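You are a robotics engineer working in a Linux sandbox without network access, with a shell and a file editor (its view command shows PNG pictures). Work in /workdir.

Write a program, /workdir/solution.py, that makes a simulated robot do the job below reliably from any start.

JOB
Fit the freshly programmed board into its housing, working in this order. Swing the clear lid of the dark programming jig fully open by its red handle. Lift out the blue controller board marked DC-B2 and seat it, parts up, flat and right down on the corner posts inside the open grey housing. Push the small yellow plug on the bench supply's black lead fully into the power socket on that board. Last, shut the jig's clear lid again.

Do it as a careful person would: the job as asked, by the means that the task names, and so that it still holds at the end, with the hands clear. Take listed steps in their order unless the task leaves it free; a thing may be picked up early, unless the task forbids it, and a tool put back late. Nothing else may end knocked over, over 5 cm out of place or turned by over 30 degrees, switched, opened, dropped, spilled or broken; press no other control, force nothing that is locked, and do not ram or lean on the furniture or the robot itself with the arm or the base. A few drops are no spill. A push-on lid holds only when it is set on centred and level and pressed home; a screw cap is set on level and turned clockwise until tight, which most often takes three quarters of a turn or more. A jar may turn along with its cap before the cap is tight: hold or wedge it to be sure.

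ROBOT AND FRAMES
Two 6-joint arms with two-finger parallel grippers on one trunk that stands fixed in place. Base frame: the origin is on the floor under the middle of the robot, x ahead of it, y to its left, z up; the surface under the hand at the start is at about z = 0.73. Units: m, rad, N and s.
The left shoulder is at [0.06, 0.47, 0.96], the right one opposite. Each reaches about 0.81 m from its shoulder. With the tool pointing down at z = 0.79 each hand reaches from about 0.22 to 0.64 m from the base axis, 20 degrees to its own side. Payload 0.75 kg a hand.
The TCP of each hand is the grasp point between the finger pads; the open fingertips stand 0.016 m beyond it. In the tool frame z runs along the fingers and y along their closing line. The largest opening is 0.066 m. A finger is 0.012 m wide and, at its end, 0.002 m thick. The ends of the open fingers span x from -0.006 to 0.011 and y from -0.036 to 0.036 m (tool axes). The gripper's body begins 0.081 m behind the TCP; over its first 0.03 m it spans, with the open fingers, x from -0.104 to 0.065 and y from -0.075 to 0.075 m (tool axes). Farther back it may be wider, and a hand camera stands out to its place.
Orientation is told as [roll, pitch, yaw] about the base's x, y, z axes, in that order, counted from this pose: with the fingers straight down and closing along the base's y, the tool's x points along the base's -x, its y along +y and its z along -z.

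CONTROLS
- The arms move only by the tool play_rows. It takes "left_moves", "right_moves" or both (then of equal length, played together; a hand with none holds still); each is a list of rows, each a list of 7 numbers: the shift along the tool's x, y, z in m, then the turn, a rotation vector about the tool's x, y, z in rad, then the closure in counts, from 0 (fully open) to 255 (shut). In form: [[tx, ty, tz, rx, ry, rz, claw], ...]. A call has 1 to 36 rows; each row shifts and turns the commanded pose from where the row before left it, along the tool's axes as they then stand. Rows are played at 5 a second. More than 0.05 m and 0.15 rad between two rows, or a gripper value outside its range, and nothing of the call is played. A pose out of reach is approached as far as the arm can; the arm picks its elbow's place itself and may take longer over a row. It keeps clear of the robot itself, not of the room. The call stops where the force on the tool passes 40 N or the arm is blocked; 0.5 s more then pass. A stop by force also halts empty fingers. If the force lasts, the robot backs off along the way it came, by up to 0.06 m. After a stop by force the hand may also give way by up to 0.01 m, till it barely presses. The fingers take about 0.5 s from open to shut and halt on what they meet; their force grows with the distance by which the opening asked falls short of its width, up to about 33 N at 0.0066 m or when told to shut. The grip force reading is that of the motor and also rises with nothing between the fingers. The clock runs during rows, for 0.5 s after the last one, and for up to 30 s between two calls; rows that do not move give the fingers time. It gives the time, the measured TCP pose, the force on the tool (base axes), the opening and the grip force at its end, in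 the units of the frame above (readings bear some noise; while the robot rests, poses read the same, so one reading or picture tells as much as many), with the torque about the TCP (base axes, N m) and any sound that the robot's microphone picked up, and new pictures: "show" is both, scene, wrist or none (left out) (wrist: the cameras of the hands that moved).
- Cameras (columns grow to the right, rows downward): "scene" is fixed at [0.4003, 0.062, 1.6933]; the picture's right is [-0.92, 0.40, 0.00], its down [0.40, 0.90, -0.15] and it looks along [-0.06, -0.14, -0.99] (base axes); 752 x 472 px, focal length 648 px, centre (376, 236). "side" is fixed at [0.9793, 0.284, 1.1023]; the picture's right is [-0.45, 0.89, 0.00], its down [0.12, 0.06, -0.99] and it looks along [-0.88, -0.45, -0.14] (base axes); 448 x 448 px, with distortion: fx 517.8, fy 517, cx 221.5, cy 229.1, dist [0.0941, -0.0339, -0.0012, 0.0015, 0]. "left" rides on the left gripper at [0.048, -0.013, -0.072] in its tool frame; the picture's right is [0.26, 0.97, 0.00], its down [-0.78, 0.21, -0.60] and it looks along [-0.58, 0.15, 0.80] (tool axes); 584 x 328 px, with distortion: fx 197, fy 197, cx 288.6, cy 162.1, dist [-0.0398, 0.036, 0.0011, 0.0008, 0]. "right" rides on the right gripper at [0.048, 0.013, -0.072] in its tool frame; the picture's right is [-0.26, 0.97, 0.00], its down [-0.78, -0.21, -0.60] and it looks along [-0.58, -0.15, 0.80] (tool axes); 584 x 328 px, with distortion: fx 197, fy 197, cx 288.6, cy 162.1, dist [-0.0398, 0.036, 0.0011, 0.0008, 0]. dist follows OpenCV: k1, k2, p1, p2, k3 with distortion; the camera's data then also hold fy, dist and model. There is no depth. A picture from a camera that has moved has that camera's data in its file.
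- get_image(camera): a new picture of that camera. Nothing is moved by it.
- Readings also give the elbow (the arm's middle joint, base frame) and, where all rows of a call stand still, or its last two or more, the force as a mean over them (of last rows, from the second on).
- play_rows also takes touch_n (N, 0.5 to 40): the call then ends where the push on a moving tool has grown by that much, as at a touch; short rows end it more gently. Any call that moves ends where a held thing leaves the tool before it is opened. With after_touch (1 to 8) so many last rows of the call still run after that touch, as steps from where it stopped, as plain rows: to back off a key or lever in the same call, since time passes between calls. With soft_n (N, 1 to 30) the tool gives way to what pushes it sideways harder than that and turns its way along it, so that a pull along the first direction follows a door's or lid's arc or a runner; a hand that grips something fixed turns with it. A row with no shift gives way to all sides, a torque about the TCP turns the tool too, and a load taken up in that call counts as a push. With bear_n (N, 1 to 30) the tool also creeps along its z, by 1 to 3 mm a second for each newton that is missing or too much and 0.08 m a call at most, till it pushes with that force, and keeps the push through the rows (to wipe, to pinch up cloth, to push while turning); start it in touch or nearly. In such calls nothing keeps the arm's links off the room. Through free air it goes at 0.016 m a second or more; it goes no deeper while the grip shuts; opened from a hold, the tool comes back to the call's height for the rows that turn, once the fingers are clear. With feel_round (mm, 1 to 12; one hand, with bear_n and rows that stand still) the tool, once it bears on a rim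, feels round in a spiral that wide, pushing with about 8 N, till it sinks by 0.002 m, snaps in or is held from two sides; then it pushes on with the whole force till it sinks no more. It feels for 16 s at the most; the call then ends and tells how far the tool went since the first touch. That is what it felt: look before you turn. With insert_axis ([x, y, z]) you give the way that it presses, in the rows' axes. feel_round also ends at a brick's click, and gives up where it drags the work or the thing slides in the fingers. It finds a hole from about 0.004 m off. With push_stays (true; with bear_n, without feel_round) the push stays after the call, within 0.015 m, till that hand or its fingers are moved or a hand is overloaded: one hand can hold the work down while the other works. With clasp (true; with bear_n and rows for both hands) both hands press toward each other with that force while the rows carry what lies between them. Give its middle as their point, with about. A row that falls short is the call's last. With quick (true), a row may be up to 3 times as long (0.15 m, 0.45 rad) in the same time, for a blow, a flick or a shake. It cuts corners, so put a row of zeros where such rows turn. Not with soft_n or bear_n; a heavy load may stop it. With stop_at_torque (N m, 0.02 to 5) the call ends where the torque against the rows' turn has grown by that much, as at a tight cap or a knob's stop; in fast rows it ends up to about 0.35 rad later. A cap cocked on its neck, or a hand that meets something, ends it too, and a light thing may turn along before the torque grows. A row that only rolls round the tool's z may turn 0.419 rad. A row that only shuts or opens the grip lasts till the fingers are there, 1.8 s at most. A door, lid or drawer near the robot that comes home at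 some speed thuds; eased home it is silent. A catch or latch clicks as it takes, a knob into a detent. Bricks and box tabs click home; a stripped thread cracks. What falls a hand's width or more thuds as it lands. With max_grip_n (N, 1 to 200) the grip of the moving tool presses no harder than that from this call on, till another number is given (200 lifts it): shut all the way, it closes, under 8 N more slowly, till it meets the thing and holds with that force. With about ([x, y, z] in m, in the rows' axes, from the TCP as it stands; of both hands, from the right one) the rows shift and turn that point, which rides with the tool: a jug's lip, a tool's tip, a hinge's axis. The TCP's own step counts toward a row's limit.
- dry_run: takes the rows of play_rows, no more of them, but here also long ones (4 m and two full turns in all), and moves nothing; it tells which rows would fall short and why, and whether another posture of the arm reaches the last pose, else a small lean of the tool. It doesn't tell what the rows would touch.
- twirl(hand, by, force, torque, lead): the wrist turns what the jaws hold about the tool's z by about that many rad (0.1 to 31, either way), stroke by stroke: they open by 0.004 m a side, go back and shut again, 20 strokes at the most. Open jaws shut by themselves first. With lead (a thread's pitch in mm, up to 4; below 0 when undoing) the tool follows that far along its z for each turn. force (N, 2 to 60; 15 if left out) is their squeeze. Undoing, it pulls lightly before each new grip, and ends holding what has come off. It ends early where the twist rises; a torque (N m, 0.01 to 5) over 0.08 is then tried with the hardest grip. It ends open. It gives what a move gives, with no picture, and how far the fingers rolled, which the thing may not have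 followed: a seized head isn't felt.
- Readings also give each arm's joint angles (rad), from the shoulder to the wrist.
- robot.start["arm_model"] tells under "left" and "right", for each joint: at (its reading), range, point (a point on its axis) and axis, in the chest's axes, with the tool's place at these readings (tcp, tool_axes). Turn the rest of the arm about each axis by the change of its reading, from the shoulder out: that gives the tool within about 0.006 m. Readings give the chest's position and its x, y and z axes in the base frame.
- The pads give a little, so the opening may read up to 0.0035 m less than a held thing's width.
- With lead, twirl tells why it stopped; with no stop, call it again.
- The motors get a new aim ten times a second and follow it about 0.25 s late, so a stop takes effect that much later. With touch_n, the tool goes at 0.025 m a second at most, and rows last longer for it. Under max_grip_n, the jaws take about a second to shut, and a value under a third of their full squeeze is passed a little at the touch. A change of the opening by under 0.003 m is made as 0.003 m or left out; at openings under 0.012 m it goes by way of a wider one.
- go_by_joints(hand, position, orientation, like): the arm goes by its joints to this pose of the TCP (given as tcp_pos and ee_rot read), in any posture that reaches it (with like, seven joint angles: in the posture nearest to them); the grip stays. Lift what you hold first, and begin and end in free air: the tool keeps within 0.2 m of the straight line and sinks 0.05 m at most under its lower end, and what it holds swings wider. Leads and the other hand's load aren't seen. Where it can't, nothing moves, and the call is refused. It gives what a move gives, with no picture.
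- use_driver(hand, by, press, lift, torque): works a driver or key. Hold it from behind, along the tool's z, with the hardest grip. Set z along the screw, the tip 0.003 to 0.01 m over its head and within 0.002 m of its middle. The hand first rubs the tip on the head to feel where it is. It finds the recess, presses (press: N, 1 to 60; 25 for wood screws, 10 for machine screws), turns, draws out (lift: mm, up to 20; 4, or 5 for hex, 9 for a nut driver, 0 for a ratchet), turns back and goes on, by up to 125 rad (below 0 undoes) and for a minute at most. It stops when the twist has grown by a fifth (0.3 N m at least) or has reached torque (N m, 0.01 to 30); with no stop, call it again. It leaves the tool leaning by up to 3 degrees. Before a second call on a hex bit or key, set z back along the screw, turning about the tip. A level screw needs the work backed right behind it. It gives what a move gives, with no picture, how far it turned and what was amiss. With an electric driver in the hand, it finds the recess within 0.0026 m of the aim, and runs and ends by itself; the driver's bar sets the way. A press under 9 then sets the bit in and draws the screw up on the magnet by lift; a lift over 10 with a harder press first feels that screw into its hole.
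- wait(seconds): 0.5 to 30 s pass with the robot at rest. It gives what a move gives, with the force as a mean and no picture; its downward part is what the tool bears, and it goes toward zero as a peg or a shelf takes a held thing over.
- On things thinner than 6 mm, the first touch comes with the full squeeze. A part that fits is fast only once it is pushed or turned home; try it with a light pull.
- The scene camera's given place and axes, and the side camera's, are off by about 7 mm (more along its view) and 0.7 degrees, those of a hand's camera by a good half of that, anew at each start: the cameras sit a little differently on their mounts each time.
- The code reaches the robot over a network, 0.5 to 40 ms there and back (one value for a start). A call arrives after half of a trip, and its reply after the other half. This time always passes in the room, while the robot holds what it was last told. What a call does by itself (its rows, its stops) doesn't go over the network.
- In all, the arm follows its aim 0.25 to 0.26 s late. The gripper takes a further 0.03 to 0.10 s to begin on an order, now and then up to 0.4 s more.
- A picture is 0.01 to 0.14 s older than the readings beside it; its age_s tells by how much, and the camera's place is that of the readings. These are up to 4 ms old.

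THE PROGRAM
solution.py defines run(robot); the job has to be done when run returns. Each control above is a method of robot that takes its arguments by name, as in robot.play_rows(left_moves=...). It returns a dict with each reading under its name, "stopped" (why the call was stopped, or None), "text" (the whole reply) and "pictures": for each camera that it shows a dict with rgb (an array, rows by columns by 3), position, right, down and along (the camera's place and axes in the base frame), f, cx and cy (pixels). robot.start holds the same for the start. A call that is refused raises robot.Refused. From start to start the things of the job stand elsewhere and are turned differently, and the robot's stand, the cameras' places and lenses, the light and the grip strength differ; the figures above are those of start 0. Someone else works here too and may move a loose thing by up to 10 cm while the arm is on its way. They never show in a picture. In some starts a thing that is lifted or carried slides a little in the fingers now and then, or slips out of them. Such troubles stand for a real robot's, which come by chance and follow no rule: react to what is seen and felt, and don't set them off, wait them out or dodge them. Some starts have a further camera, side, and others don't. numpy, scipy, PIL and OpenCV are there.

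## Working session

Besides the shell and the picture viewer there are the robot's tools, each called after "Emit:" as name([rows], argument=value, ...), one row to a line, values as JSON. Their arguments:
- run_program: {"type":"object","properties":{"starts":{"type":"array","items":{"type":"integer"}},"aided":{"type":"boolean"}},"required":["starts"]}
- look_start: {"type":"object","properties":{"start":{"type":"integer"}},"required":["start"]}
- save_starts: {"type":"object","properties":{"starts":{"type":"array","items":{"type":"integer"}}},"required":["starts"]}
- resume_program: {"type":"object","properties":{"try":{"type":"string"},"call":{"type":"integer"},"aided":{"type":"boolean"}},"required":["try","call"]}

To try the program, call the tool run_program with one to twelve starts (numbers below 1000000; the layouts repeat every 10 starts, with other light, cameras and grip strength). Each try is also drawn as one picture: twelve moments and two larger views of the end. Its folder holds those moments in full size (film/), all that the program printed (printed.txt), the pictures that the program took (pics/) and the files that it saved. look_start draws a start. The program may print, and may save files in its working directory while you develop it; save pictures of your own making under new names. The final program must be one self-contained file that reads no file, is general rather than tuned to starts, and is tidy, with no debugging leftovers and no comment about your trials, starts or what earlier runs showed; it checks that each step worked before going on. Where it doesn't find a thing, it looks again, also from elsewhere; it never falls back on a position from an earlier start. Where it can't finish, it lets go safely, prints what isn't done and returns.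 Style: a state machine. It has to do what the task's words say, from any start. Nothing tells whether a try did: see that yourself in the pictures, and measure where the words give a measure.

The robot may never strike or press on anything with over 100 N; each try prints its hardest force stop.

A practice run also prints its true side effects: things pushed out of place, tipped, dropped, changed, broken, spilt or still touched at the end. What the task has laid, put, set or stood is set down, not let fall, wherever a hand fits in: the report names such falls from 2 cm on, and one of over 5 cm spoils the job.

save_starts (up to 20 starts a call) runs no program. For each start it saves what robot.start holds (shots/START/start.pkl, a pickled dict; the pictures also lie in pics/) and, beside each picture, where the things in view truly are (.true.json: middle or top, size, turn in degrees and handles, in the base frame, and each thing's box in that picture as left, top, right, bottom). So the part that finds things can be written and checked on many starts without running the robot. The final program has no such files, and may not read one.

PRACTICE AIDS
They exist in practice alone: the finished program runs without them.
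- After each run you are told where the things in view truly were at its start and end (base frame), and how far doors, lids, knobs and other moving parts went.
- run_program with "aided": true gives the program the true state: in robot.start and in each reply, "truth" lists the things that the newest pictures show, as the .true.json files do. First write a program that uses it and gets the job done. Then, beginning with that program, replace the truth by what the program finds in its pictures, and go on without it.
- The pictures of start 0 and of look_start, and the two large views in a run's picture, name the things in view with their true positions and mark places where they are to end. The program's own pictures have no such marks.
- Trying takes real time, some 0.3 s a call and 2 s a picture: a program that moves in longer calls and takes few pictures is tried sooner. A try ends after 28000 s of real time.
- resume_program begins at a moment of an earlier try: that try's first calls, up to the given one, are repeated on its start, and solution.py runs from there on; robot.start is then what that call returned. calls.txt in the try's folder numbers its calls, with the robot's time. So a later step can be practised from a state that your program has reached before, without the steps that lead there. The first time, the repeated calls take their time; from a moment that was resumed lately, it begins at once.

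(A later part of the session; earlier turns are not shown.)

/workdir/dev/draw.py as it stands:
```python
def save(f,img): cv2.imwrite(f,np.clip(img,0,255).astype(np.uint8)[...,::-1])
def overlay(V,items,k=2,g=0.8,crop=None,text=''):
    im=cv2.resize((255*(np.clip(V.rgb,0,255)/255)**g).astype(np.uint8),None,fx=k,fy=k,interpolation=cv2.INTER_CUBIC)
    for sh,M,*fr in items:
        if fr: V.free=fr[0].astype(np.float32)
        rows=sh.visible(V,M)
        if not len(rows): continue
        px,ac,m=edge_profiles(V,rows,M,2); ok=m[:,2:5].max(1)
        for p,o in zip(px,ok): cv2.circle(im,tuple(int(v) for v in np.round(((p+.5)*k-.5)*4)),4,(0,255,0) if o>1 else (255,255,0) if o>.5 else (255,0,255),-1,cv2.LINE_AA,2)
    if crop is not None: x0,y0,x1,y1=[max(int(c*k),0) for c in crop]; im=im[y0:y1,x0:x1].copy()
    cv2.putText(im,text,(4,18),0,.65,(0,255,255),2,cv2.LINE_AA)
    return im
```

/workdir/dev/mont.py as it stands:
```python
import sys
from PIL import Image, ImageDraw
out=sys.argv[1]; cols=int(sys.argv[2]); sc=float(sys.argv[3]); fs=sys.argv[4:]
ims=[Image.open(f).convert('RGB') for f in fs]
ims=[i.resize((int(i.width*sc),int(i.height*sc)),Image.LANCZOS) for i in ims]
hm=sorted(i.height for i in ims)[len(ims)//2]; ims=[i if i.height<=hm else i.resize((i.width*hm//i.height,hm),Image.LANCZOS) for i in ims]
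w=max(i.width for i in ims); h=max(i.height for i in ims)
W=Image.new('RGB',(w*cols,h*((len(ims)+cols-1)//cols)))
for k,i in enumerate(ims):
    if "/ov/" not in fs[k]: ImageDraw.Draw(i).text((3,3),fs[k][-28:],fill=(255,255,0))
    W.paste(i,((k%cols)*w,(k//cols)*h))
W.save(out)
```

```bash
cd /workdir && sed -n 1,400p src/50_job.py
```

```text
# ---------------------------------------------------------------- the bench

class Bench:
    """What is known of the things, and the looks and moves that all steps share."""

    # How far a thing may seem off its expected pose: shifts and turns along its own axes.
    AFAR = [0.02, 0.02, 0.008, 0.012, 0.012, 0.1]
    ROUGH = [0.02, 0.02, 0.02, 0.07, 0.07, 0.07]
    FINE = [0.01, 0.01, 0.004, 0.02, 0.02, 0.04]

    def __init__(self, robot):
        self.robot = robot
        left, right = self.hands = Hand(robot, "left"), Hand(robot, "right")
        left.other, right.other = right, left
        self.jig = self.housing = self.board = self.plug = None
        self.lid, self.repeats, self.random = 0.0, 0, np.random.default_rng(0)
        self.shapes = {"shut jig": jig_shape(True), "jig": jig_shape(False), "handle": HandleShape(),
                       "loaded jig": jig_shape(False).add(board_shape(), NEST), "plug": PlugShape(),
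                       "empty housing": housing_shape(True), "housing": housing_shape(False),
                       "board": board_shape(), "seated board": seated_shape()}

    def crowding(self, T, points, margin=0.006):
        """How deep these points of the tool come into the bench, the jig or the housing."""
        points = carry(T, points)
        depth = TABLE + margin - points[:, 2].min()
        lid = None if self.jig is None else lid_pose(self.jig, self.lid)
        for frame, boxes in ((self.jig, JIG_SOLIDS), (lid, LID_SOLIDS), (self.housing, WALLS)):
            if frame is not None:
                local, (low, high) = carry(inverse(frame), points)[:, None], np.moveaxis(boxes, 2, 0)
                depth = max(depth, np.minimum(local - low, high - local).min(2).max() + margin)
        return max(depth, 0.0)

    def awkwardness(self, hand, poses, opening=0.026):
        points = np.vstack([GRIPPER_CLOUD, finger_cloud([opening])])
        return hand.chain.strain(poses) + 600 * max(self.crowding(T, points) for T in poses)

    def closeness(self, poses):
        """Grows as the gripper's body passes near to the jig or its open lid."""
        return 100 * max(self.crowding(T, GRIPPER_CLOUD, 0.03) for T in poses)

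    def easiest(self, choices, trouble):
        """The best of (dislike, choice) pairs, with each one's trouble added; a repeated step varies its choice."""
        best, least = None, 60.0
        choices = [(dislike + self.random.uniform(0, self.repeats), choice) for dislike, choice in choices]
        for dislike, choice in sorted(choices, key=lambda pair: pair[0]):
            if dislike < least and (total := dislike + trouble(*choice)) < least:
                best, least = choice, total
        return best

    def travel(self, hand, T):
        """Goes to a pose, straight if that way is free, else over the things."""
        points = np.vstack([GRIPPER_CLOUD, finger_cloud([hand.opening])])
        allowed = max(self.crowding(end, points, 0.025) for end in (hand.pose, T))
        for height in TABLE + np.array([0, 0.16, 0.24, 0.33]):
            path = hand.line([[*end[:2, 3], max(height, end[2, 3])] for end in (hand.pose, T)] + [T], 0.03)
            if max(self.crowding(step, points, 0.025) for step in path) <= allowed + 0.001:
                break
        return hand.follow(path)

    def park(self, *hands):
        for hand in hands:
            side = np.sign(hand.chain.shoulder[1])
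            rest = tool([0.31, 0.36 * side, TABLE + 0.34], -25 * side, 0)
            for _ in range(3):
                if np.linalg.norm(hand.place - rest[:3, 3]) > 0.04:
                    self.travel(hand, rest)
            hand.grip(hand.WIDEST)

    def withdraw(self, hand, opening=0.026):
        """Lets go and draws the fingers back along themselves."""
        hand.relax()
        hand.grip(opening)
        back = unit(0.3 * UP - hand.pose[:3, 2])
        hand.follow([shifted(hand.pose, way * back) for way in (0.006, 0.014, 0.024, 0.036, 0.05, 0.07)])

    def overviews(self):
        """Pictures of the bench: the scene camera's first, then those of the empty hands from several places."""
        empty = [hand for hand in self.hands if not hand.holds]
        self.park(*empty)
        yield View(self.robot.get_image(camera="scene")["pictures"]["scene"])
        for hand in empty:
            side = np.sign(hand.chain.shoulder[1])
            for x, y, heading in ((0.27, 0.28, 0), (0.42, 0.25, -10), (0.27, 0.08, 0), (0.42, 0.08, -30)):
                self.travel(hand, tool([x, y * side, TABLE + 0.34], heading * side, 10))
                yield hand.view()
            self.park(hand)

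    def look_for(self, name, last, turns, least):
        """Looks over the bench for a thing that stands on it. Returns the view and the pose seen."""
        guess = level([0.45, 0, TABLE], 0) if last is None else last
        for view in self.overviews():
            spread = self.AFAR if view.pose[2, 3] > TABLE + 0.6 else self.ROUGH
            seen = find(view, self.shapes[name], guess, 0.35, turns, spread, least)
            if seen is not None:
                return view, seen
        return None, None

    def find_jig(self):
        """Finds the jig and the angle of its lid."""
        if self.jig is None:
            view, seen = self.look_for("shut jig", None, np.arange(0, 360, 7.5), 0.44)
        else:
            view, seen = self.look_for("jig", self.jig, np.arange(-45, 46, 7.5), 0.45)
        if seen is None:
            return False
        self.jig = level([*seen[:2, 3], TABLE], yaw_of(seen))
        angles = np.arange(0, LID_OPEN + 6.0)
        best, redness = reddest(view, np.array([carry(lid_pose(seen, a), HANDLE + ARCH) for a in angles]))
        self.lid = 0.0 if angles[best] < 25 else min(angles[best], LID_OPEN)
        return redness > 0.15

    def find_housing(self, name):
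        _, seen = self.look_for(name, self.housing, np.arange(0, 180, 7.5), 0.6)
        if seen is not None:
            like = yaw_of(self.jig if self.housing is None else self.housing)
            self.housing = level([*seen[:2, 3], TABLE], like + wrap(2 * (yaw_of(seen) - like)) / 2)
        return seen is not None

    def sight(self, hand, view, name, known, spread, reach=0.05, least=0.55):
        """Finds a level thing from near by and corrects the hand's pose by it."""
        seen = find(view, self.shapes[name], known, reach, (-14, -7, 0, 7, 14), spread, least)
        return None if seen is None else hand.agree(view, seen, known)


# ---------------------------------------------------------------- the job

class Job(Bench):
    """The state machine: each state is a method that returns the name of the next."""

    STEPS = ["open the jig's lid", "seat the board in the housing", "plug the supply lead in", "shut the jig's lid"]
    MOST_VISITS = 8
    HOLD_DOWN = 8.0

    def __init__(self, robot):
        super().__init__(robot)
        self.done, self.visits = 0, Counter()
        self.hand = self.held = self.taken = self.pinched = self.plugged = self.pressed = None
        self.not_plugs, self.overview, self.lead, self.around = [], None, None, None

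    def run(self, state="start"):
        while state:
            self.repeats = max(self.visits[state] - 1, 0)
            self.visits[state] += 1
            if self.visits[state] > self.MOST_VISITS:
                state = "give_up"
            try:
                state = getattr(self, state)()
            except self.robot.Refused:
                state = None if state == "give_up" else "give_up"

    def start(self):
        for hand in self.hands:
            hand.calibrate(self.robot.start["pictures"][hand.name])
        return "survey"

    def survey(self):
        return "open_lid" if self.find_jig() and self.find_housing("empty housing") else "survey"

    # The lid

    def handle_grip(self, angle, side, lean):
        """The fingers lean along the handle's bar and partly turn with the lid.

        They lean more as the lid goes back: the friction of an arm that stretches far reads as a hard push.
        """
        place = carry(lid_pose(self.jig, angle), HANDLE - 0.016 * side * EX)
        heading = yaw_of(self.jig) / DEG + 90 * (1 - side)
        return tool(place, heading, lean + 0.33 * max(angle - 47, 0), 0.6 * side * angle)

    def sight_handle(self, hand, reach):
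        view, known = hand.view(), offset(lid_pose(self.jig, self.lid), HANDLE)
        steps = np.linspace(-reach, reach, 25)
        shifts = grid(steps, steps, [0]) @ view.pose[:3, :3].T
        best, _ = reddest(view, carry(known, ARCH) + shifts[:, None])
        seen, match = track([view], self.shapes["handle"], shifted(known, shifts[best]),
                            [0.01, 0.01, 0.01, 0.02, 0.02, 0.04], (12, 8, 6, 4, 3, 2))
        if match < 0.45:
            return False
        jig = offset(hand.agree(view, seen, known), -HANDLE) @ inverse(lid_pose(np.eye(4), self.lid))
        self.jig = level([*jig[:2, 3], TABLE], yaw_of(jig))
        return True

    def choose_handle_grip(self):
        """The hand, the end of the bar that it comes from and its lean, or None."""
        return self.easiest(
            [(0.04 * abs(lean - 52), (hand, side, lean))
             for hand in self.hands for side in (1, -1) for lean in range(16, 59, 3)],
            lambda hand, *grip: hand.chain.strain([self.handle_grip(a, *grip) for a in (0, 20, 47, LID_OPEN)], 0.525))

    def grip_handle(self, hand, *grip):
        def back(away):
            T = self.handle_grip(self.lid, *grip)
            return shifted(T, away * unit(lid_pose(self.jig, self.lid)[:3, 2] - 2 * T[:3, 2]))

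        self.travel(hand, back(0.1))
        hand.grip(0.034)
        for reach, away in ((0.05, 0.05), (0.025, 0.025), (0.012, 0.0)):
            if not self.sight_handle(hand, reach):
                return False
            hand.settle(back(away), 0.002 + 0.05 * away, 3)
        hand.grip(0)
        return hand.holds

    def hold_jig_down(self, hand, side):
        """The jig stands loose and its catch can lift it: shut fingers reach under the lid and press on its top.

        The hand has its camera on top, so that it sees the jig in the posture in which it goes in.
        """
        def touch(heading, lean, height, away=0.0):
            T = self.jig @ tool([0.025 * side, 0.065, JIG_TOP + height], heading, -lean)
            return offset(T, (0.001, 0, -0.015 - away))

        choice = self.easiest(
            [(0.1 * abs(lean - 57) + 0.02 * abs(turned - 25), (90 - side * turned, lean))
             for turned in range(-40, 41, 5) for lean in (51, 54, 57, 60)],
            lambda *choice: self.awkwardness(hand, [touch(*choice, 0.005), touch(*choice, 0.07, 0.06)], 0))
        if choice is None:
            return True
        for height, away, spread in ((0.07, 0.06, self.ROUGH), (0.012, 0.045, self.FINE)):
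            self.travel(hand, touch(*choice, height, away))
            jig = self.sight(hand, hand.view(), "shut jig" if self.lid == 0 else "jig", self.jig, spread, least=0.45)
            if jig is None:
                return False
            self.jig = jig
            hand.grip(0)
        if not hand.settle(touch(*choice, 0.007, 0.006), 0.002):
            self.withdraw(hand, 0)
            return False
        hand.move(touch(*choice, -0.004), 0.003, force=-1.0 * UP)
        self.pressed = hand.pose
        hand.press(self.pressed, self.HOLD_DOWN)
        return True

    def swing_lid(self, end, hand, side, lean):
        """Leads the handle along its arc, in short steps from wherever it has got to."""
        def bearing():
            _, y, z = carry(inverse(self.jig), hand.place) - HINGE
            return np.arctan2(z, y) / DEG

        def turned(angle):
            motion = swing(carry(self.jig, HINGE), self.jig[:3, 0] * angle * DEG)
            return pose(self.handle_grip(self.lid + angle, side, lean)[:3, :3], carry(motion, hand.place))

        zero, way, start = bearing() - self.lid, np.sign(end - LID_OPEN / 2), hand.pose
        for force in np.arange(4, 21, 1.5):
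            if way > 0 and self.lid < 4.5 and hand.holds:
                hand.follow([start], force * UP, fine=True)
                self.lid = bearing() - zero
        for _ in range(16):
            step = np.clip(way * (end - self.lid), 3, 16)
            along = unit(turned(way * (step + 1))[:3, 3] - turned(way * step)[:3, 3])
            unstopped = hand.follow([turned(way * a) for a in np.linspace(0, step, 2 + int(step / 2.1))[1:]], along)
            if not unstopped:
                lean = min(lean + 3, 58)
                if self.pressed is not None:
                    hand.other.press(self.pressed, self.HOLD_DOWN)
            before, self.lid = self.lid, bearing() - zero
            stalled = unstopped and way * (self.lid - before) < 1 and abs(end - self.lid) < 10
            if stalled or way * (self.lid - end) > 6 or not hand.holds:
                break

    def open_lid(self):
        choice = self.choose_handle_grip()
        if choice is None:
            return "give_up"
        hand, side, _ = choice
        if not self.hold_jig_down(hand.other, side):
            return "check_open"
        if self.grip_handle(*choice):
            self.swing_lid(LID_OPEN, *choice)
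        self.withdraw(hand, 0.034)
        self.withdraw(hand.other, 0)
        self.pressed = None
        return "check_open"

    def check_open(self):
        if not self.find_jig():
            return "check_open"
        if self.lid < LID_OPEN - 4:
            return "open_lid"
        self.done = max(self.done, 1)
        self.board = shifted(self.jig, UP * NEST)
        return "take_board" if self.find_housing("empty housing") else "give_up"

    def shut_lid(self):
        if not self.find_jig():
            return "shut_lid"
        choice = self.choose_handle_grip()
        if choice is None:
            return "give_up"
        hand = choice[0]
        hand.heard = ""
        if self.grip_handle(*choice):
            self.swing_lid(0, *choice)
        lowered, down = hand.holds and self.lid < 10, hand.pose
        for force in (4, 8, 12, 16, 20):
            if lowered and "click" not in hand.heard:
                hand.press(down, force)
        self.withdraw(hand, 0.034)
        return "check_shut" if lowered else "shut_lid"

    def check_shut(self):
        if not self.find_jig():
            return "check_shut"
        if self.lid > 0:
            return "shut_lid"
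        self.done = 4
        return "finish"

    # The board

    @staticmethod
    def socket_grip(board, heading, lean):
        """The board is wider than the gripper opens, so it is taken by its socket."""
        sin, cos = np.sin(lean * DEG), np.cos(lean * DEG)
        back = (0.0035 * cos - 0.0125 * sin) * turn(UP * heading * DEG)[:, 0]
        return board @ tool(SOCKET * [1, 1, 0] + back + UP * (0.016 * cos + 0.008 * sin + 0.0015), heading, lean)

    def seat(self, turned=False):
        return self.housing @ level(UP * SEAT, np.pi * turned)

    def find_board(self):
        """Looks for a board that is not where it was expected."""
        if not self.find_jig():
            return "find_board"
        for view in self.overviews():
            for height in (0.002, RIM, NEST - 0.008):
                guess = level([*self.housing[:2, 3], TABLE + height], yaw_of(self.housing))
                seen = find(view, self.shapes["board"], guess, 0.3, np.arange(0, 360, 10),
                            [0.02, 0.02, 0.02, 0.2, 0.2, 0.2], 0.6)
                if seen is not None:
                    self.board = seen
                    self.find_housing("housing")
                    return "take_board"
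        return "give_up"

    def take_board(self):
        def trouble(hand, heading, lean, turned):
            ends = [self.socket_grip(T, heading, lean) for T in (self.board, self.seat(turned))]
            return self.awkwardness(hand, ends + [shifted(ends[1], UP * 0.11)])

        if self.plugged is not None:
            self.travel(self.hand, offset(self.board @ self.plugged, (0, 0, -0.09)))
            return self.grip_board(self.hand, self.plugged)
        choice = self.easiest(
            [(0.04 * abs(lean - 27) + 0.5 * (heading != -90) + 0.5 * turned, (hand, heading, lean, turned))
             for hand in self.hands for heading in (-90, 0, 90, 180) for lean in range(3, 46, 6) for turned in (0, 1)],
            trouble)
        if choice is None:
            return "give_up"
        hand, heading, lean, turned = choice
        self.housing = self.seat(turned) @ level(-UP * SEAT, 0)
        self.park(hand.other)
        self.travel(hand, shifted(offset(self.socket_grip(self.board, heading, lean / 2), (0.03, 0, 0)), UP * 0.08))
        if np.linalg.norm(self.board[:3, 3] - carry(self.jig, UP * NEST)) < 0.02:
            if (jig := self.sight(hand, hand.view(), "loaded jig", self.jig, self.ROUGH)) is not None:
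                self.jig, self.board = jig, shifted(jig, UP * NEST)
        return self.grip_board(hand, self.socket_grip(np.eye(4), heading, lean))

    def grip_board(self, hand, grip):
        """Closes in on a grip, which is given in the board's frame, and lifts the board."""
        spread = [0.02, 0.02, 0.02, 0.15, 0.15, 0.1]
        for height in (0.035, 0.014, 0.0, 0.0):
            name = "seated board" if self.in_housing(self.board) else "board"
            seen = find(hand.view(), self.shapes[name], self.board, 0.015 + height, (-10, 0, 10), spread, 0.5)
            if seen is None:
                self.withdraw(hand)
                return "find_board"
            self.board, spread = seen, self.FINE
            hand.grip(0.025)
            hand.settle(shifted(self.board @ grip, UP * height), 0.0012 + 0.06 * height)
        self.hand, self.taken, self.held = hand, hand.pose, inverse(hand.pose) @ self.board
        hand.grip(0)
        if hand.holds:
            hand.move(shifted(hand.pose, UP * 0.03), 0.006)
        return "seat_board"

    def in_housing(self, board):
        return (abs(carry(inverse(self.seat()), board[:3, 3])) < 0.018).all()

    def watch_board(self, view):
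        """Sees how the board sits in the fingers now, and marks what it hides."""
        expected = self.hand.pose @ self.held
        shape = self.shapes["seated board" if self.in_housing(expected) else "board"]
        for spread, reaches in (([0.001] * 3 + [0.03] * 3, (6, 4, 3, 2)),
                                ([0.005] * 3 + [0.2] * 3, (30, 20, 14, 10, 6, 4, 3, 2))):
            seen, match = track([view], shape, expected, spread, reaches)
            if match > 0.55:
                self.held = inverse(self.hand.pose) @ seen
                view.cover(carry(seen, BOARD_CORNERS))
                return True
        return False

    def lookout(self, view, height):
        """The board's pose at a height over its seat that lets the camera see most of the housing."""
        def merit(board):
            T = board @ inverse(self.held)
            seen = self.shapes["empty housing"].visible(view, inverse(T @ self.hand.mount) @ self.housing)
            return len(seen) - 5000 * self.crowding(board, BOARD_CORNERS) - 10 * self.awkwardness(self.hand, [T])
```

```bash
cd /workdir && sed -n 400,720p src/50_job.py
```

```text
        steps = np.array([-1, 0, 1]) * (height - 0.028) * 0.9
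        return max((offset(self.seat(), step) for step in grid(steps, steps, [height])), key=merit)

    def seat_board(self):
        hand = self.hand
        if not hand.holds:
            self.withdraw(hand)
            return "find_board"
        if not self.watch_board(view := hand.view()):
            return "put_board_back"
        board, spread = hand.pose @ self.held, self.ROUGH
        high = max(board[2, 3], TABLE + SEAT + 0.05)
        for T in (board, self.lookout(view, 0.07)):
            if hand.holds:
                hand.move(shifted(T, UP * (high - T[2, 3])) @ inverse(self.held))
        for height in (0.07, 0.045, 0.028, 0.011, 0.008):
            if hand.holds:
                board = self.lookout(view, height) if height > 0.03 else shifted(self.seat(), UP * height)
                hand.settle(board @ inverse(self.held), 0.0005 + 0.05 * height)
            if not hand.holds:
                return "seat_board"
            if not self.watch_board(view := hand.view()):
                return "put_board_back"
            seen = self.sight(hand, view, "empty housing", self.housing, spread, 0.01 + 0.6 * height,
                              0.6 if height > 0.02 else 0.45)
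            if seen is None:
                return "refind_housing"
            self.housing, spread = seen, self.FINE
        hand.settle(shifted(self.seat(), UP * 0.008) @ inverse(self.held), 0.0008)
        hand.move(shifted(self.seat(), -UP * 0.002) @ inverse(self.held), 0.003, force=-0.5 * UP)
        self.withdraw(hand, 0.025)
        return "check_board" if self.plugged is None else "check_plug"

    def refind_housing(self):
        """Holds the board over the place that it came from, where it hides the housing least."""
        hand, above = self.hand, shifted(self.taken, UP * 0.03)
        hand.move(shifted(hand.pose, UP * max(0.03, above[2, 3] - hand.place[2])))
        hand.move(pose(above[:3, :3], [*above[:2, 3], hand.place[2]]))
        return "seat_board" if not hand.holds or self.find_housing("empty housing") else "put_board_back"

    def put_back(self):
        """Sets what the hand holds down where it was taken from."""
        hand = self.hand
        if hand is not None and hand.holds:
            high = max(self.taken[2, 3] + 0.03, hand.place[2] + 0.03)
            for T in (hand.pose, self.taken):
                hand.move(shifted(T, UP * (high - T[2, 3])))
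            hand.settle(shifted(self.taken, UP * 0.012), 0.002)
            hand.move(self.taken, 0.004, force=-0.5 * UP)
        if hand is not None:
            self.withdraw(hand)

    def put_board_back(self):
        self.put_back()
        return "find_board"

    def look_down(self, hand, heading):
        """A picture of the housing from above."""
        self.travel(hand, offset(tool(carry(self.housing, UP * 0.115), heading, 18), (0.035, 0, 0)))
        hand.grip(hand.WIDEST)
        return hand.view()

    def inspect_board(self, hand, view):
        """Finds housing and board in one picture. Returns how far the board's corners are off their seat."""
        housing = self.sight(hand, view, "housing", self.housing, self.ROUGH)
        if housing is None:
            return None
        self.housing = housing
        board = find(view, self.shapes["seated board"], self.seat(), 0.03, (-10, 0, 10),
                     [0.01, 0.01, 0.006, 0.08, 0.08, 0.1], 0.5)
        if board is None:
            return None
        self.board = board
        return carry(inverse(self.seat()) @ board, BOARD_CORNERS) - BOARD_CORNERS

    @staticmethod
    def sits_home(offs):
        off = np.mean(offs, 0)
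        return off[:, 2].max() < 0.003 and abs(off[:, :2]).max() < 0.004

    def check_board(self):
        hand = self.hand
        offs = [self.inspect_board(hand, self.look_down(hand, hand.heading + turned)) for turned in (0, 25)]
        offs = [off for off in offs if off is not None]
        if not offs:
            return "find_board"
        if not self.sits_home(offs):
            return "take_board"
        self.done = max(self.done, 2)
        return "find_plug"

    # The plug

    @staticmethod
    def plug_grip(plug, heading, lean, high, away=0.0):
        return offset(plug @ tool(UP * high, heading, lean), (-0.002, 0, -0.008 - away))

    def radial(self, hand, place):
        x, y = (place - hand.chain.shoulder)[:2]
        return np.arctan2(y, x) / DEG

    def find_plug(self):
        def possible(spot):
            x, y, _ = carry(inverse(self.jig), spot)
            return (max(abs(x), abs(y)) > 0.112 and np.linalg.norm(spot - self.housing[:3, 3]) < 0.45
                    and all(np.linalg.norm(spot - other) > 0.02 for other in self.not_plugs))

        for view in self.overviews():
            spots = [spot for spot in yellow_spots(view, TABLE + 0.018) if possible(spot)]
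            if spots:
                spot = min(spots, key=lambda spot: np.linalg.norm(spot - self.housing[:3, 3]))
                self.plug, self.overview = resting_plugs(spot)[0], (view, spot)
                return "study_plug"
        self.not_plugs = []
        return "find_plug"

    def fit_plug(self, view, guesses):
        standing, lying = [0.02, 0.02, 0.002, 0.03, 0.03, 0.001], [0.002, 0.02, 0.02, 0.3, 0.1, 0.001]
        return max((track([view], self.shapes["plug"], T, standing if stands(T) else lying, (10, 6, 4, 3, 2))
                    for T in guesses), key=lambda fit: fit[1])

    def sight_plug(self, hand, view, reach, least):
        """Finds the plug from near by, standing or lying; a clear sight of it also corrects the hand's height."""
        spots = [spot for spot in yellow_spots(view, self.plug[2, 3]) if np.linalg.norm(spot - self.plug[:3, 3]) < reach]
        seen, match = self.fit_plug(view, [self.plug] + [pose(self.plug[:3, :3], spot) for spot in spots])
        if spots and not (stands(seen) and match > 0.8):
            others = [pose(T[:3, :3], view.meet(view.pixels(spot), T[2, 3])) for spot in spots for T in resting_plugs(spot)]
            if (other := self.fit_plug(view, others))[1] > match + 0.05 + 0.1 * stands(seen):
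                seen, match = other
        if match < least:
            return False
        rest = resting_plugs(seen[:3, 3])[0 if stands(seen) else 1]
        rise = 0.4 * (match > 0.8) * (rest[2, 3] - seen[2, 3])
        hand.shift, view.pose = hand.shift + UP * rise, shifted(view.pose, UP * rise)
        self.plug = pose((rest if stands(seen) else seen)[:3, :3], view.meet(view.pixels(seen[:3, 3] + UP * rise), rest[2, 3]))
        return True

    def study_plug(self):
        """Looks at the plug from two sides for the run of its lead and for what else stands near."""
        overview, spot = self.overview
        hand = self.hand = min(self.hands, key=lambda hand: np.linalg.norm(spot - hand.chain.shoulder))
        self.park(hand.other)
        radial, looks = self.radial(hand, spot), []
        self.sight(hand, self.look_down(hand, radial), "housing", self.housing, self.ROUGH)
        for away, turned, reach in ((0.11, 30, 0.13), (0.08, -35, 0.04)):
            hovers = [offset(tool(self.plug[:3, 3], radial + turned, lean), (0, 0, -away)) for lean in range(10, 46, 7)]
            self.travel(hand, min(hovers, key=lambda T: self.awkwardness(hand, [T], hand.WIDEST) + self.closeness([T])))
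            if self.sight_plug(hand, view := hand.view(), reach, 0.5):
                looks.append(darkness(view, self.plug[:3, 3]))
        if not looks:
            self.not_plugs.append(spot)
            return "find_plug"
        if np.linalg.norm(self.plug[:3, 3] - spot) < 0.035:
            looks.append(darkness(overview, overview.meet(overview.pixels(spot), self.plug[2, 3] - 0.002)))
        floor = TABLE - self.plug[2, 3]
        self.lead = trace_line(looks, self.plug[:3, :3] @ TAIL, self.plug[:3, 2], floor - 0.002)
        around = grid(*[np.arange(-0.06, 0.06, 0.003)] * 2, floor + np.arange(0.009, 0.045, 0.003))
        self.around = around[np.min([look(around) for look in looks], 0) > 0.3]
        return "take_plug" if stands(self.plug) else "stand_plug"

    def take_plug(self):
        def dislike(opening, heading, lean, high):
            """A finger that brushes the lead on its way in pulls the plug over; one that shuts on it traps it."""
            grip = inverse(self.plug_grip(np.eye(4), heading, lean, high))
            lead, around = carry(grip, self.lead), carry(grip, self.around)
            return ((max(0.009 - finger_gap(lead, opening, opening).min(), 0) / 0.0025) ** 2
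                    + (max(0.005 - finger_gap(lead, opening, 0.013).min(), 0) / 0.003) ** 2
                    + 0.03 * np.sum(finger_gap(around, opening, opening) < 0.002)
                    + 0.002 * (lean - 14) ** 2 + 0.004 * abs(heading) + 30 * abs(opening - 0.028) + 150 * high)

        @cache
        def trouble(heading, lean):
            poses = [self.plug_grip(self.plug, heading, lean, 0, away) for away in (0, 0.075)]
            return self.awkwardness(hand, poses, 0.035) + self.closeness(poses)

        hand = self.hand
        choices = grid((0.022, 0.028, 0.035, 0.044), self.radial(hand, self.plug[:3, 3]) + np.arange(-120, 121, 5),
                       range(6, 37, 6), (0, 0.0025, 0.005))
        choice = self.easiest([(dislike(*choice), tuple(choice)) for choice in choices],
                              lambda _, heading, lean, high: trouble(heading, lean))
        if choice is None:
            return "give_up"
        opening, *grip = choice
        hand.grip(opening)
        self.travel(hand, self.plug_grip(self.plug, *grip, 0.075))
        for away in (0.075, 0.045, 0.022, 0.0):
            hand.settle(self.plug_grip(self.plug, *grip, away), 0.001 + 0.05 * away)
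            if not (self.sight_plug(hand, hand.view(), 0.04 + away, 0.3) and stands(self.plug)):
                self.withdraw(hand, opening)
                return "find_plug"
        self.taken = hand.pose
        self.held = offset(inverse(hand.pose) @ self.plug @ level(np.zeros(3), grip[0] * DEG), DRAWN_IN)
        self.held[1, 3] = 0
        self.pinched = self.held
        hand.grip(0)
        if hand.holds:
            hand.move(shifted(hand.pose, UP * 0.055), 0.01)
        return "aim_plug"

    def stand_plug(self):
        return "give_up"

    def watch_plug(self, spread):
        """Sees where the socket is, and how the plug has slid or tipped in the fingers."""
        hand = self.hand
        view, expected = hand.view(), hand.pose @ self.held
        free = view.free.copy()
        view.cover(carry(expected, self.shapes["plug"].skin))
        seen = self.sight(hand, view, "seated board", self.seat(), spread, least=0.5)
        if seen is None:
            return False
        self.housing, view.free = shifted(seen, -UP * SEAT), free
        seen, match = track([view], self.shapes["plug"], hand.pose @ self.held,
                            [0.002, 0.001, 0.0005, 0.03, 0.06, 0.001], (12, 8, 6, 4, 3, 2), hand.pose @ self.pinched)
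        if match > 0.3:
            self.held = inverse(hand.pose) @ seen
        return True

    def over_socket(self, height, heading):
        return level(carry(self.seat(), SOCKET) - FOOT + UP * height, heading * DEG) @ inverse(self.held)

    def aim_plug(self):
        def trouble(heading):
            ends = [self.over_socket(height, heading) for height in (0.035, 0)]
            return self.awkwardness(hand, ends) + self.closeness(ends) + 2 * self.closeness(hand.line(ends[:1], 0.02))

        hand = self.hand
        if not hand.holds:
            self.withdraw(hand)
            return "find_plug"
        choice = self.easiest([(0.006 * abs(heading - hand.heading) + 0.004 * abs(heading), (heading,))
                               for heading in range(-130, 131, 10)], trouble)
        if choice is None:
            return "give_up"
        for height in (0.035, 0.015, 0.008):
            hand.settle(self.over_socket(height, *choice), 0.0006 + 0.08 * height)
            if not hand.holds:
                return "aim_plug"
            if not self.watch_plug(self.ROUGH if height > 0.03 else self.FINE):
                return "refind_socket"
        if not hand.settle(self.over_socket(0.006, *choice), 0.0007):
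            return "aim_plug"
        hand.heard = ""
        hand.move(self.over_socket(-0.005, *choice), 0.002, force=-0.5 * UP)
        return "feel_socket"

    def feel_socket(self):
        """The camera tells the line on which the plug's foot lies; the height of the touch tells where on it."""
        hand = self.hand
        foot, socket = carry(hand.pose @ self.held, FOOT), carry(self.seat(), SOCKET)
        sight = foot - carry(hand.pose, hand.mount[:3, 3])
        slide = sight / sight[2] * np.clip(socket[2] + TOUCH_GAP - foot[2], -0.004, 0.004)
        self.held = self.pinched = shifted(self.held, slide @ hand.pose[:3, :3])
        if "snap" in hand.heard or np.linalg.norm((foot + slide - socket)[:2]) < 0.003 + 0.0005 * self.repeats:
            return "push_plug"
        hand.move(shifted(hand.pose, UP * 0.02), 0.005)
        return "aim_plug"

    def refind_socket(self):
        hand, above = self.hand, shifted(self.taken, UP * 0.06)
        hand.move(shifted(hand.pose, UP * max(0, above[2, 3] - hand.place[2])))
        hand.move(above)
        return "aim_plug" if not hand.holds or self.find_housing("housing") else "give_up"

    def push_plug(self):
        """Pushes harder and harder till the plug snaps in, steering against any drift of the loose housing."""
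        hand, touch, steer = self.hand, self.hand.pose, np.zeros(3)
        outward = unit((hand.place - hand.chain.shoulder) * [1, 1, 0])
        for force in np.arange(4, min(14 + 4 * self.visits["push_plug"], 27), 2.0):
            if "snap" in hand.heard or not hand.holds or np.linalg.norm(hand.place - touch[:3, 3]) > 0.007:
                break
            steer -= 500 * (hand.place - touch[:3, 3]) * [1, 1, 0]
            if not hand.follow([shifted(touch, -0.001 * UP)] * 2, force * (0.1 * outward - UP) + steer):
                break
        hand.relax()
        if "snap" in hand.heard:
            self.plugged = inverse(self.seat()) @ touch
            self.withdraw(hand, 0.026)
            return "check_plug"
        hand.move(shifted(hand.pose, UP * 0.02), 0.005)
        return "aim_plug"

    def check_plug(self):
        """The plug has to stand in the socket, and the board still has to lie right down."""
        hand, offs, gaps = self.hand, [], []
        for turned in (0, 30):
            view = self.look_down(hand, self.radial(hand, self.housing[:3, 3]) - turned)
            if (off := self.inspect_board(hand, view)) is not None:
                home = offset(self.board, SOCKET - FOOT)
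                seen, match = track([view], self.shapes["plug"], home, [0.004, 0.004, 0.002, 0.1, 0.1, 0.001])
                offs.append(off)
                gaps.append(np.linalg.norm(seen[:3, 3] - home[:3, 3]) if match > 0.4 else 1.0)
        if not offs:
            return "check_plug" if self.find_housing("housing") else "give_up"
        if min(gaps) > 0.005:
            self.plugged = None
            return "find_plug"
        if not self.sits_home(offs):
            return "take_board"
        self.done = 3
        return "shut_lid"

    # The end

    def give_up(self):
        print("Not done:", "; ".join(self.STEPS[self.done:]))
        self.put_back()
        return "finish"

    def finish(self):
        self.park(*self.hands)
        return None


def run(robot):
    Job(robot).run()
```

```bash
cd /workdir && cat dev/tail.py && cat dev/ov.sh dev/d.sh dev/s.sh && ls runs | tail -30 && ls runs/034_start105 runs/034_start105/ov | head -120
```

```text
# ================= dev harness
import pickle, os, time, traceback, json
np.set_printoptions(precision=1,suppress=True,linewidth=200)
exec(open('/workdir/dev/draw.py').read())
def tilt_of(T): return np.arccos(np.clip(T[2, 2], -1, 1))
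_F=open('dbg.txt','w'); _S=dict(n=0,truth={},pics=0,t0=time.time())
def dbg(*a): print(*a,file=_F,flush=True)
class _Rob:
    def __init__(s,r): s.r=r; s.start=r.start; s.Refused=r.Refused; s.log=[]; s.up(r.start)
    def up(s,r):
        for t in r.get('truth') or []:
            if 'centre' in t: _S['truth'][t['name']]=t
    def __getattr__(s,k):
        def f(**kw):
            r=getattr(s.r,k)(**kw); _S['n']+=1; s.up(r); s.log.append((_S['n'],k,kw,r))
            ex=[(x,r[x]) for x in r if not x.startswith(('left','right','chest','stopped','text','clock','truth','pictures','stops so','taken'))]
            if r.get('stopped') or ex: dbg('  !',_S['n'],k,r.get('stopped'),ex)
            if k=='get_image' and r.get('truth'): dbg('   T',_tr(r['truth']))
            return r
        return f
def _tr(T):
    o=[]
    for t in T:
        n={'programming jig lid':'lid','controller board':'brd','controller housing':'hou','supply lead plug':'plg','programming jig':'jig'}.get(t['name'])
        if n=='lid': o.append(f"lid {t['now']}")
        elif n and 'centre' in t: o.append(f"{n} {','.join(str(int(round(1e3*c))) for c in t['centre'])} y{t['yaw']:.0f} t{t['tilt']}")
    return ' | '.join(sorted(o))
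def _jig(T): return f"{T[:3,3]*1e3} y{yaw_of(T)/DEG:.1f} t{tilt_of(T)/DEG:.1f}"
_follow=Hand.follow
def _f(s,poses,force=None,**k):
    free=force is None; r=_follow(s,poses,force,**k); d=poses[-1][:3,3]-s.place; a=np.linalg.norm(turn_vector(poses[-1][:3,:3]@s.pose[:3,:3].T))
    dbg(_S['n'],s.name[0],'at',s.place*1e3,'miss',d*1e3,f'{a/DEG:.1f}','' if free else f'F{np.array(force,float)} read {np.array(s.reply[s.name+"_wrist_force"])}',f'w{s.opening*1e3:.1f}','' if free else f's{np.linalg.norm(s.read[:3,3]-.2*s.read[:3,2]-s.chain.shoulder):.3f}'); return r
Hand.follow=_f
_grip=Hand.grip
def _g(s,*a,**k): r=_grip(s,*a,**k); dbg(_S['n'],s.name[0],'grip',a,f'w{s.opening*1e3:.1f}',s.reply[s.name+'_grip_force']); return r
Hand.grip=_g
_agree=Hand.agree
def _a(s,*a,**k): r=_agree(s,*a,**k); dbg('   agree',s.name[0],_jig(r),'twist',turn_vector(s.twist)/DEG,'shift',s.shift*1e3); return r
Hand.agree=_a
_VI=View.__init__; _views=[]
def _vi(s,p): _VI(s,p); s.n=_S['n']; s.fits={}; _views.append(s)
View.__init__=_vi
_track=track
def track(views,shape,*a,**k):
    T,m=_track(views,shape,*a,**k)
    for v in views:
        if m>=v.fits.get(id(shape),(0,0,-1))[2] or len(views)>1: v.fits[id(shape)]=(shape,inverse(v.pose)@T,m,v.free.copy()>0)
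    return T,m
def _flush():
    os.makedirs('ov',exist_ok=True)
    for v in _views:
        try: save(f'ov/{v.n:03d}.jpg',overlay(v,[(f[0],f[1],f[3]) for f in v.fits.values()],1.5,text=f'{v.n} '+' '.join(f'{f[2]:.2f}' for f in v.fits.values())))
        except Exception as e: dbg('ov',e)
    dbg('scores',*[f'{v.n}:'+'/'.join(f'{f[2]:.2f}' for f in v.fits.values()) for v in _views if v.fits]); _views.clear()
def run(robot):
    rob=_Rob(robot); cfg=json.load(open('/workdir/dev/cfg.json')); state=cfg.get('state') or 'start'
    if cfg.get('resume'):
        job,state,_S['n']=pickle.load(open(cfg['resume'],'rb')); old=job; rob.start=dict(old['start'],**robot.start); job=Job(rob)
        for h,d in zip(job.hands,old['hands']): h.__dict__.update(d)
        job.__dict__.update({k:(job.hands[v[1]] if isinstance(v,tuple) and v[:1]==('hand',) else v) for k,v in old['job'].items()}); state=cfg.get('state') or state
    else: job=Job(rob)
    _e=job.easiest
    def _ez(c,t):
        t0=time.time(); r=_e(c,t); dbg('   choice',r and [getattr(x,'name',x) for x in r],r and f'{t(*r):.2f}',f'{time.time()-t0:.1f}s'); return r
    job.easiest=_ez
    def wrap_(name):
        f=getattr(job,name)
        def g():
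            keep={k:(('hand',job.hands.index(v)) if isinstance(v,Hand) else v) for k,v in job.__dict__.items() if k not in('robot','hands','shapes','overview') and not callable(v) and not isinstance(v,View)}
            pickle.dump((dict(start={k:v for k,v in rob.start.items() if k!='pictures'},job=keep,hands=[{k:v for k,v in h.__dict__.items() if k not in('robot','chain','other')} for h in job.hands]),name,_S['n']),open(f'st_{_S["n"]}_{name}.pkl','wb'))
            dbg('==',name,_S['n'],f'lid {job.lid:.0f}'); _S.setdefault('seq',[]).append(f"{name}@{_S['n']}")
            if name==cfg.get('stop'): raise KeyboardInterrupt
            return f()
        setattr(job,name,g)
    for name in cfg['states']:
        if hasattr(job,name): wrap_(name)
    try: job.run(state)
    except KeyboardInterrupt: pass
    except Exception: dbg(traceback.format_exc()); print(traceback.format_exc()[-500:])
    try:
        rob.get_image(camera='scene'); T=_S['truth']; b,p,h=(T[k] for k in('controller board','supply lead plug','controller housing'))
        B=level(np.array(b['centre']),(b['yaw']+180)*DEG); H=level(np.array(h['centre']),h['yaw']*DEG)
        dbg('END board',carry(inverse(H),b['centre'])*1e3,'t',b['tilt'],'plug',(carry(inverse(B),p['centre'])-[.03,-.002,0])*1e3,'t',p['tilt'],'done',job.done,f"{time.time()-_S['t0']:.0f}s")
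    except Exception as e: dbg('END ?',e)
    dbg('SEQ',*_S.get('seq',[])); _flush()
    if cfg.get('log'): pickle.dump(dict(start=robot.start,log=rob.log),open('log.pkl','wb'))
#!/bin/bash
# ov.sh run cols scale n...
r=$1; c=$2; s=$3; shift 3; f=""; for n in "$@"; do f="$f /workdir/runs/$r/ov/$(printf %03d $n).jpg"; done
[ -z "$f" ] && f=$(ls /workdir/runs/$r/ov/*.jpg)
python3 /workdir/dev/mont.py /workdir/view/a.png $c $s $f
#!/bin/bash
# d.sh run [from-regex] [to-regex] [cols] : short dbg
sed -n "/${2:-.}/,/${3:-^scores}/p" /workdir/runs/$1/dbg.txt | sed 's/np.float64//g; s/\[ */[/g; s/  */ /g; s/-0\. /0 /g; s/\([0-9]\)\. /\1 /g; s/\([0-9]\)\.\]/\1]/g' | awk '/^ T /{n=split(substr($0,4),a," \\| "); o=""; for(i=1;i<=n;i++){k=substr(a[i],1,3); if(L[k]!=a[i]){o=o" | "a[i]; L[k]=a[i]}}; if(o!="")print " T"o; next} /grip \(0.066,\)/{next} {print}' | cut -c1-${4:-130}
#!/bin/bash
# s.sh prefix : summary of all runs with that number
for d in /workdir/runs/$1_*; do echo "## $(basename $d)"; grep '^SEQ' $d/dbg.txt | sed 's/SEQ start@0 survey@0 //; s/_lid/L/g; s/_board/B/g; s/_plug/P/g; s/check/ck/g'; grep '^END\|Error' $d/dbg.txt | sed 's/  */ /g'; grep '^  !' $d/dbg.txt | sed "s/  ! //; s/play_rows //; s/None \[('heard', //; s/)\]//; s/stopped in row [0-9]* //; s/; the commanded.*//; s/the force on the tool passed its limit at //; s/(the readings.*//" | tr '\n' ';' | cut -c1-400; echo; done
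027_start54
027_start63
027_start71
027_start76
028_start0
028_start33
028_start4
028_start72
028_start77
028_start78
029_start72
029_start77
029_start80
029_start83
029_start85
029_start86
030_start80
030_start83
030_start85
031_start85
032_start85
033_start80
034_start101
034_start102
034_start103
034_start104
034_start105
034_start107
034_start108
034_start109
runs/034_start105:
calls.txt
dbg.txt
film
film.png
log.pkl
ov
pics
printed.txt
solution.py
st_0_start.pkl
st_0_survey.pkl
st_102_take_plug.pkl
st_116_aim_plug.pkl
st_128_feel_socket.pkl
st_128_push_plug.pkl
st_137_aim_plug.pkl
st_146_feel_socket.pkl
st_147_aim_plug.pkl
st_155_feel_socket.pkl
st_155_push_plug.pkl
st_166_aim_plug.pkl
st_174_feel_socket.pkl
st_174_push_plug.pkl
st_187_aim_plug.pkl
st_195_feel_socket.pkl
st_195_push_plug.pkl
st_209_aim_plug.pkl
st_219_feel_socket.pkl
st_219_push_plug.pkl
st_231_aim_plug.pkl
st_240_feel_socket.pkl
st_240_push_plug.pkl
st_254_aim_plug.pkl
st_264_feel_socket.pkl
st_264_push_plug.pkl
st_277_give_up.pkl
st_287_finish.pkl
st_41_check_open.pkl
st_47_take_board.pkl
st_4_open_lid.pkl
st_64_seat_board.pkl
st_89_check_board.pkl
st_94_find_plug.pkl
st_96_study_plug.pkl

runs/034_start105/ov:
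000.jpg
003.jpg
004.jpg
006.jpg
009.jpg
015.jpg
017.jpg
019.jpg
046.jpg
047.jpg
049.jpg
050.jpg
054.jpg
056.jpg
061.jpg
065.jpg
069.jpg
071.jpg
076.jpg
079.jpg
083.jpg
092.jpg
094.jpg
096.jpg
098.jpg
100.jpg
102.jpg
106.jpg
108.jpg
110.jpg
114.jpg
120.jpg
122.jpg
124.jpg
139.jpg
142.jpg
144.jpg
149.jpg
151.jpg
153.jpg
168.jpg
170.jpg
172.jpg
189.jpg
191.jpg
193.jpg
211.jpg
213.jpg
215.jpg
233.jpg
235.jpg
237.jpg
256.jpg
258.jpg
261.jpg
```

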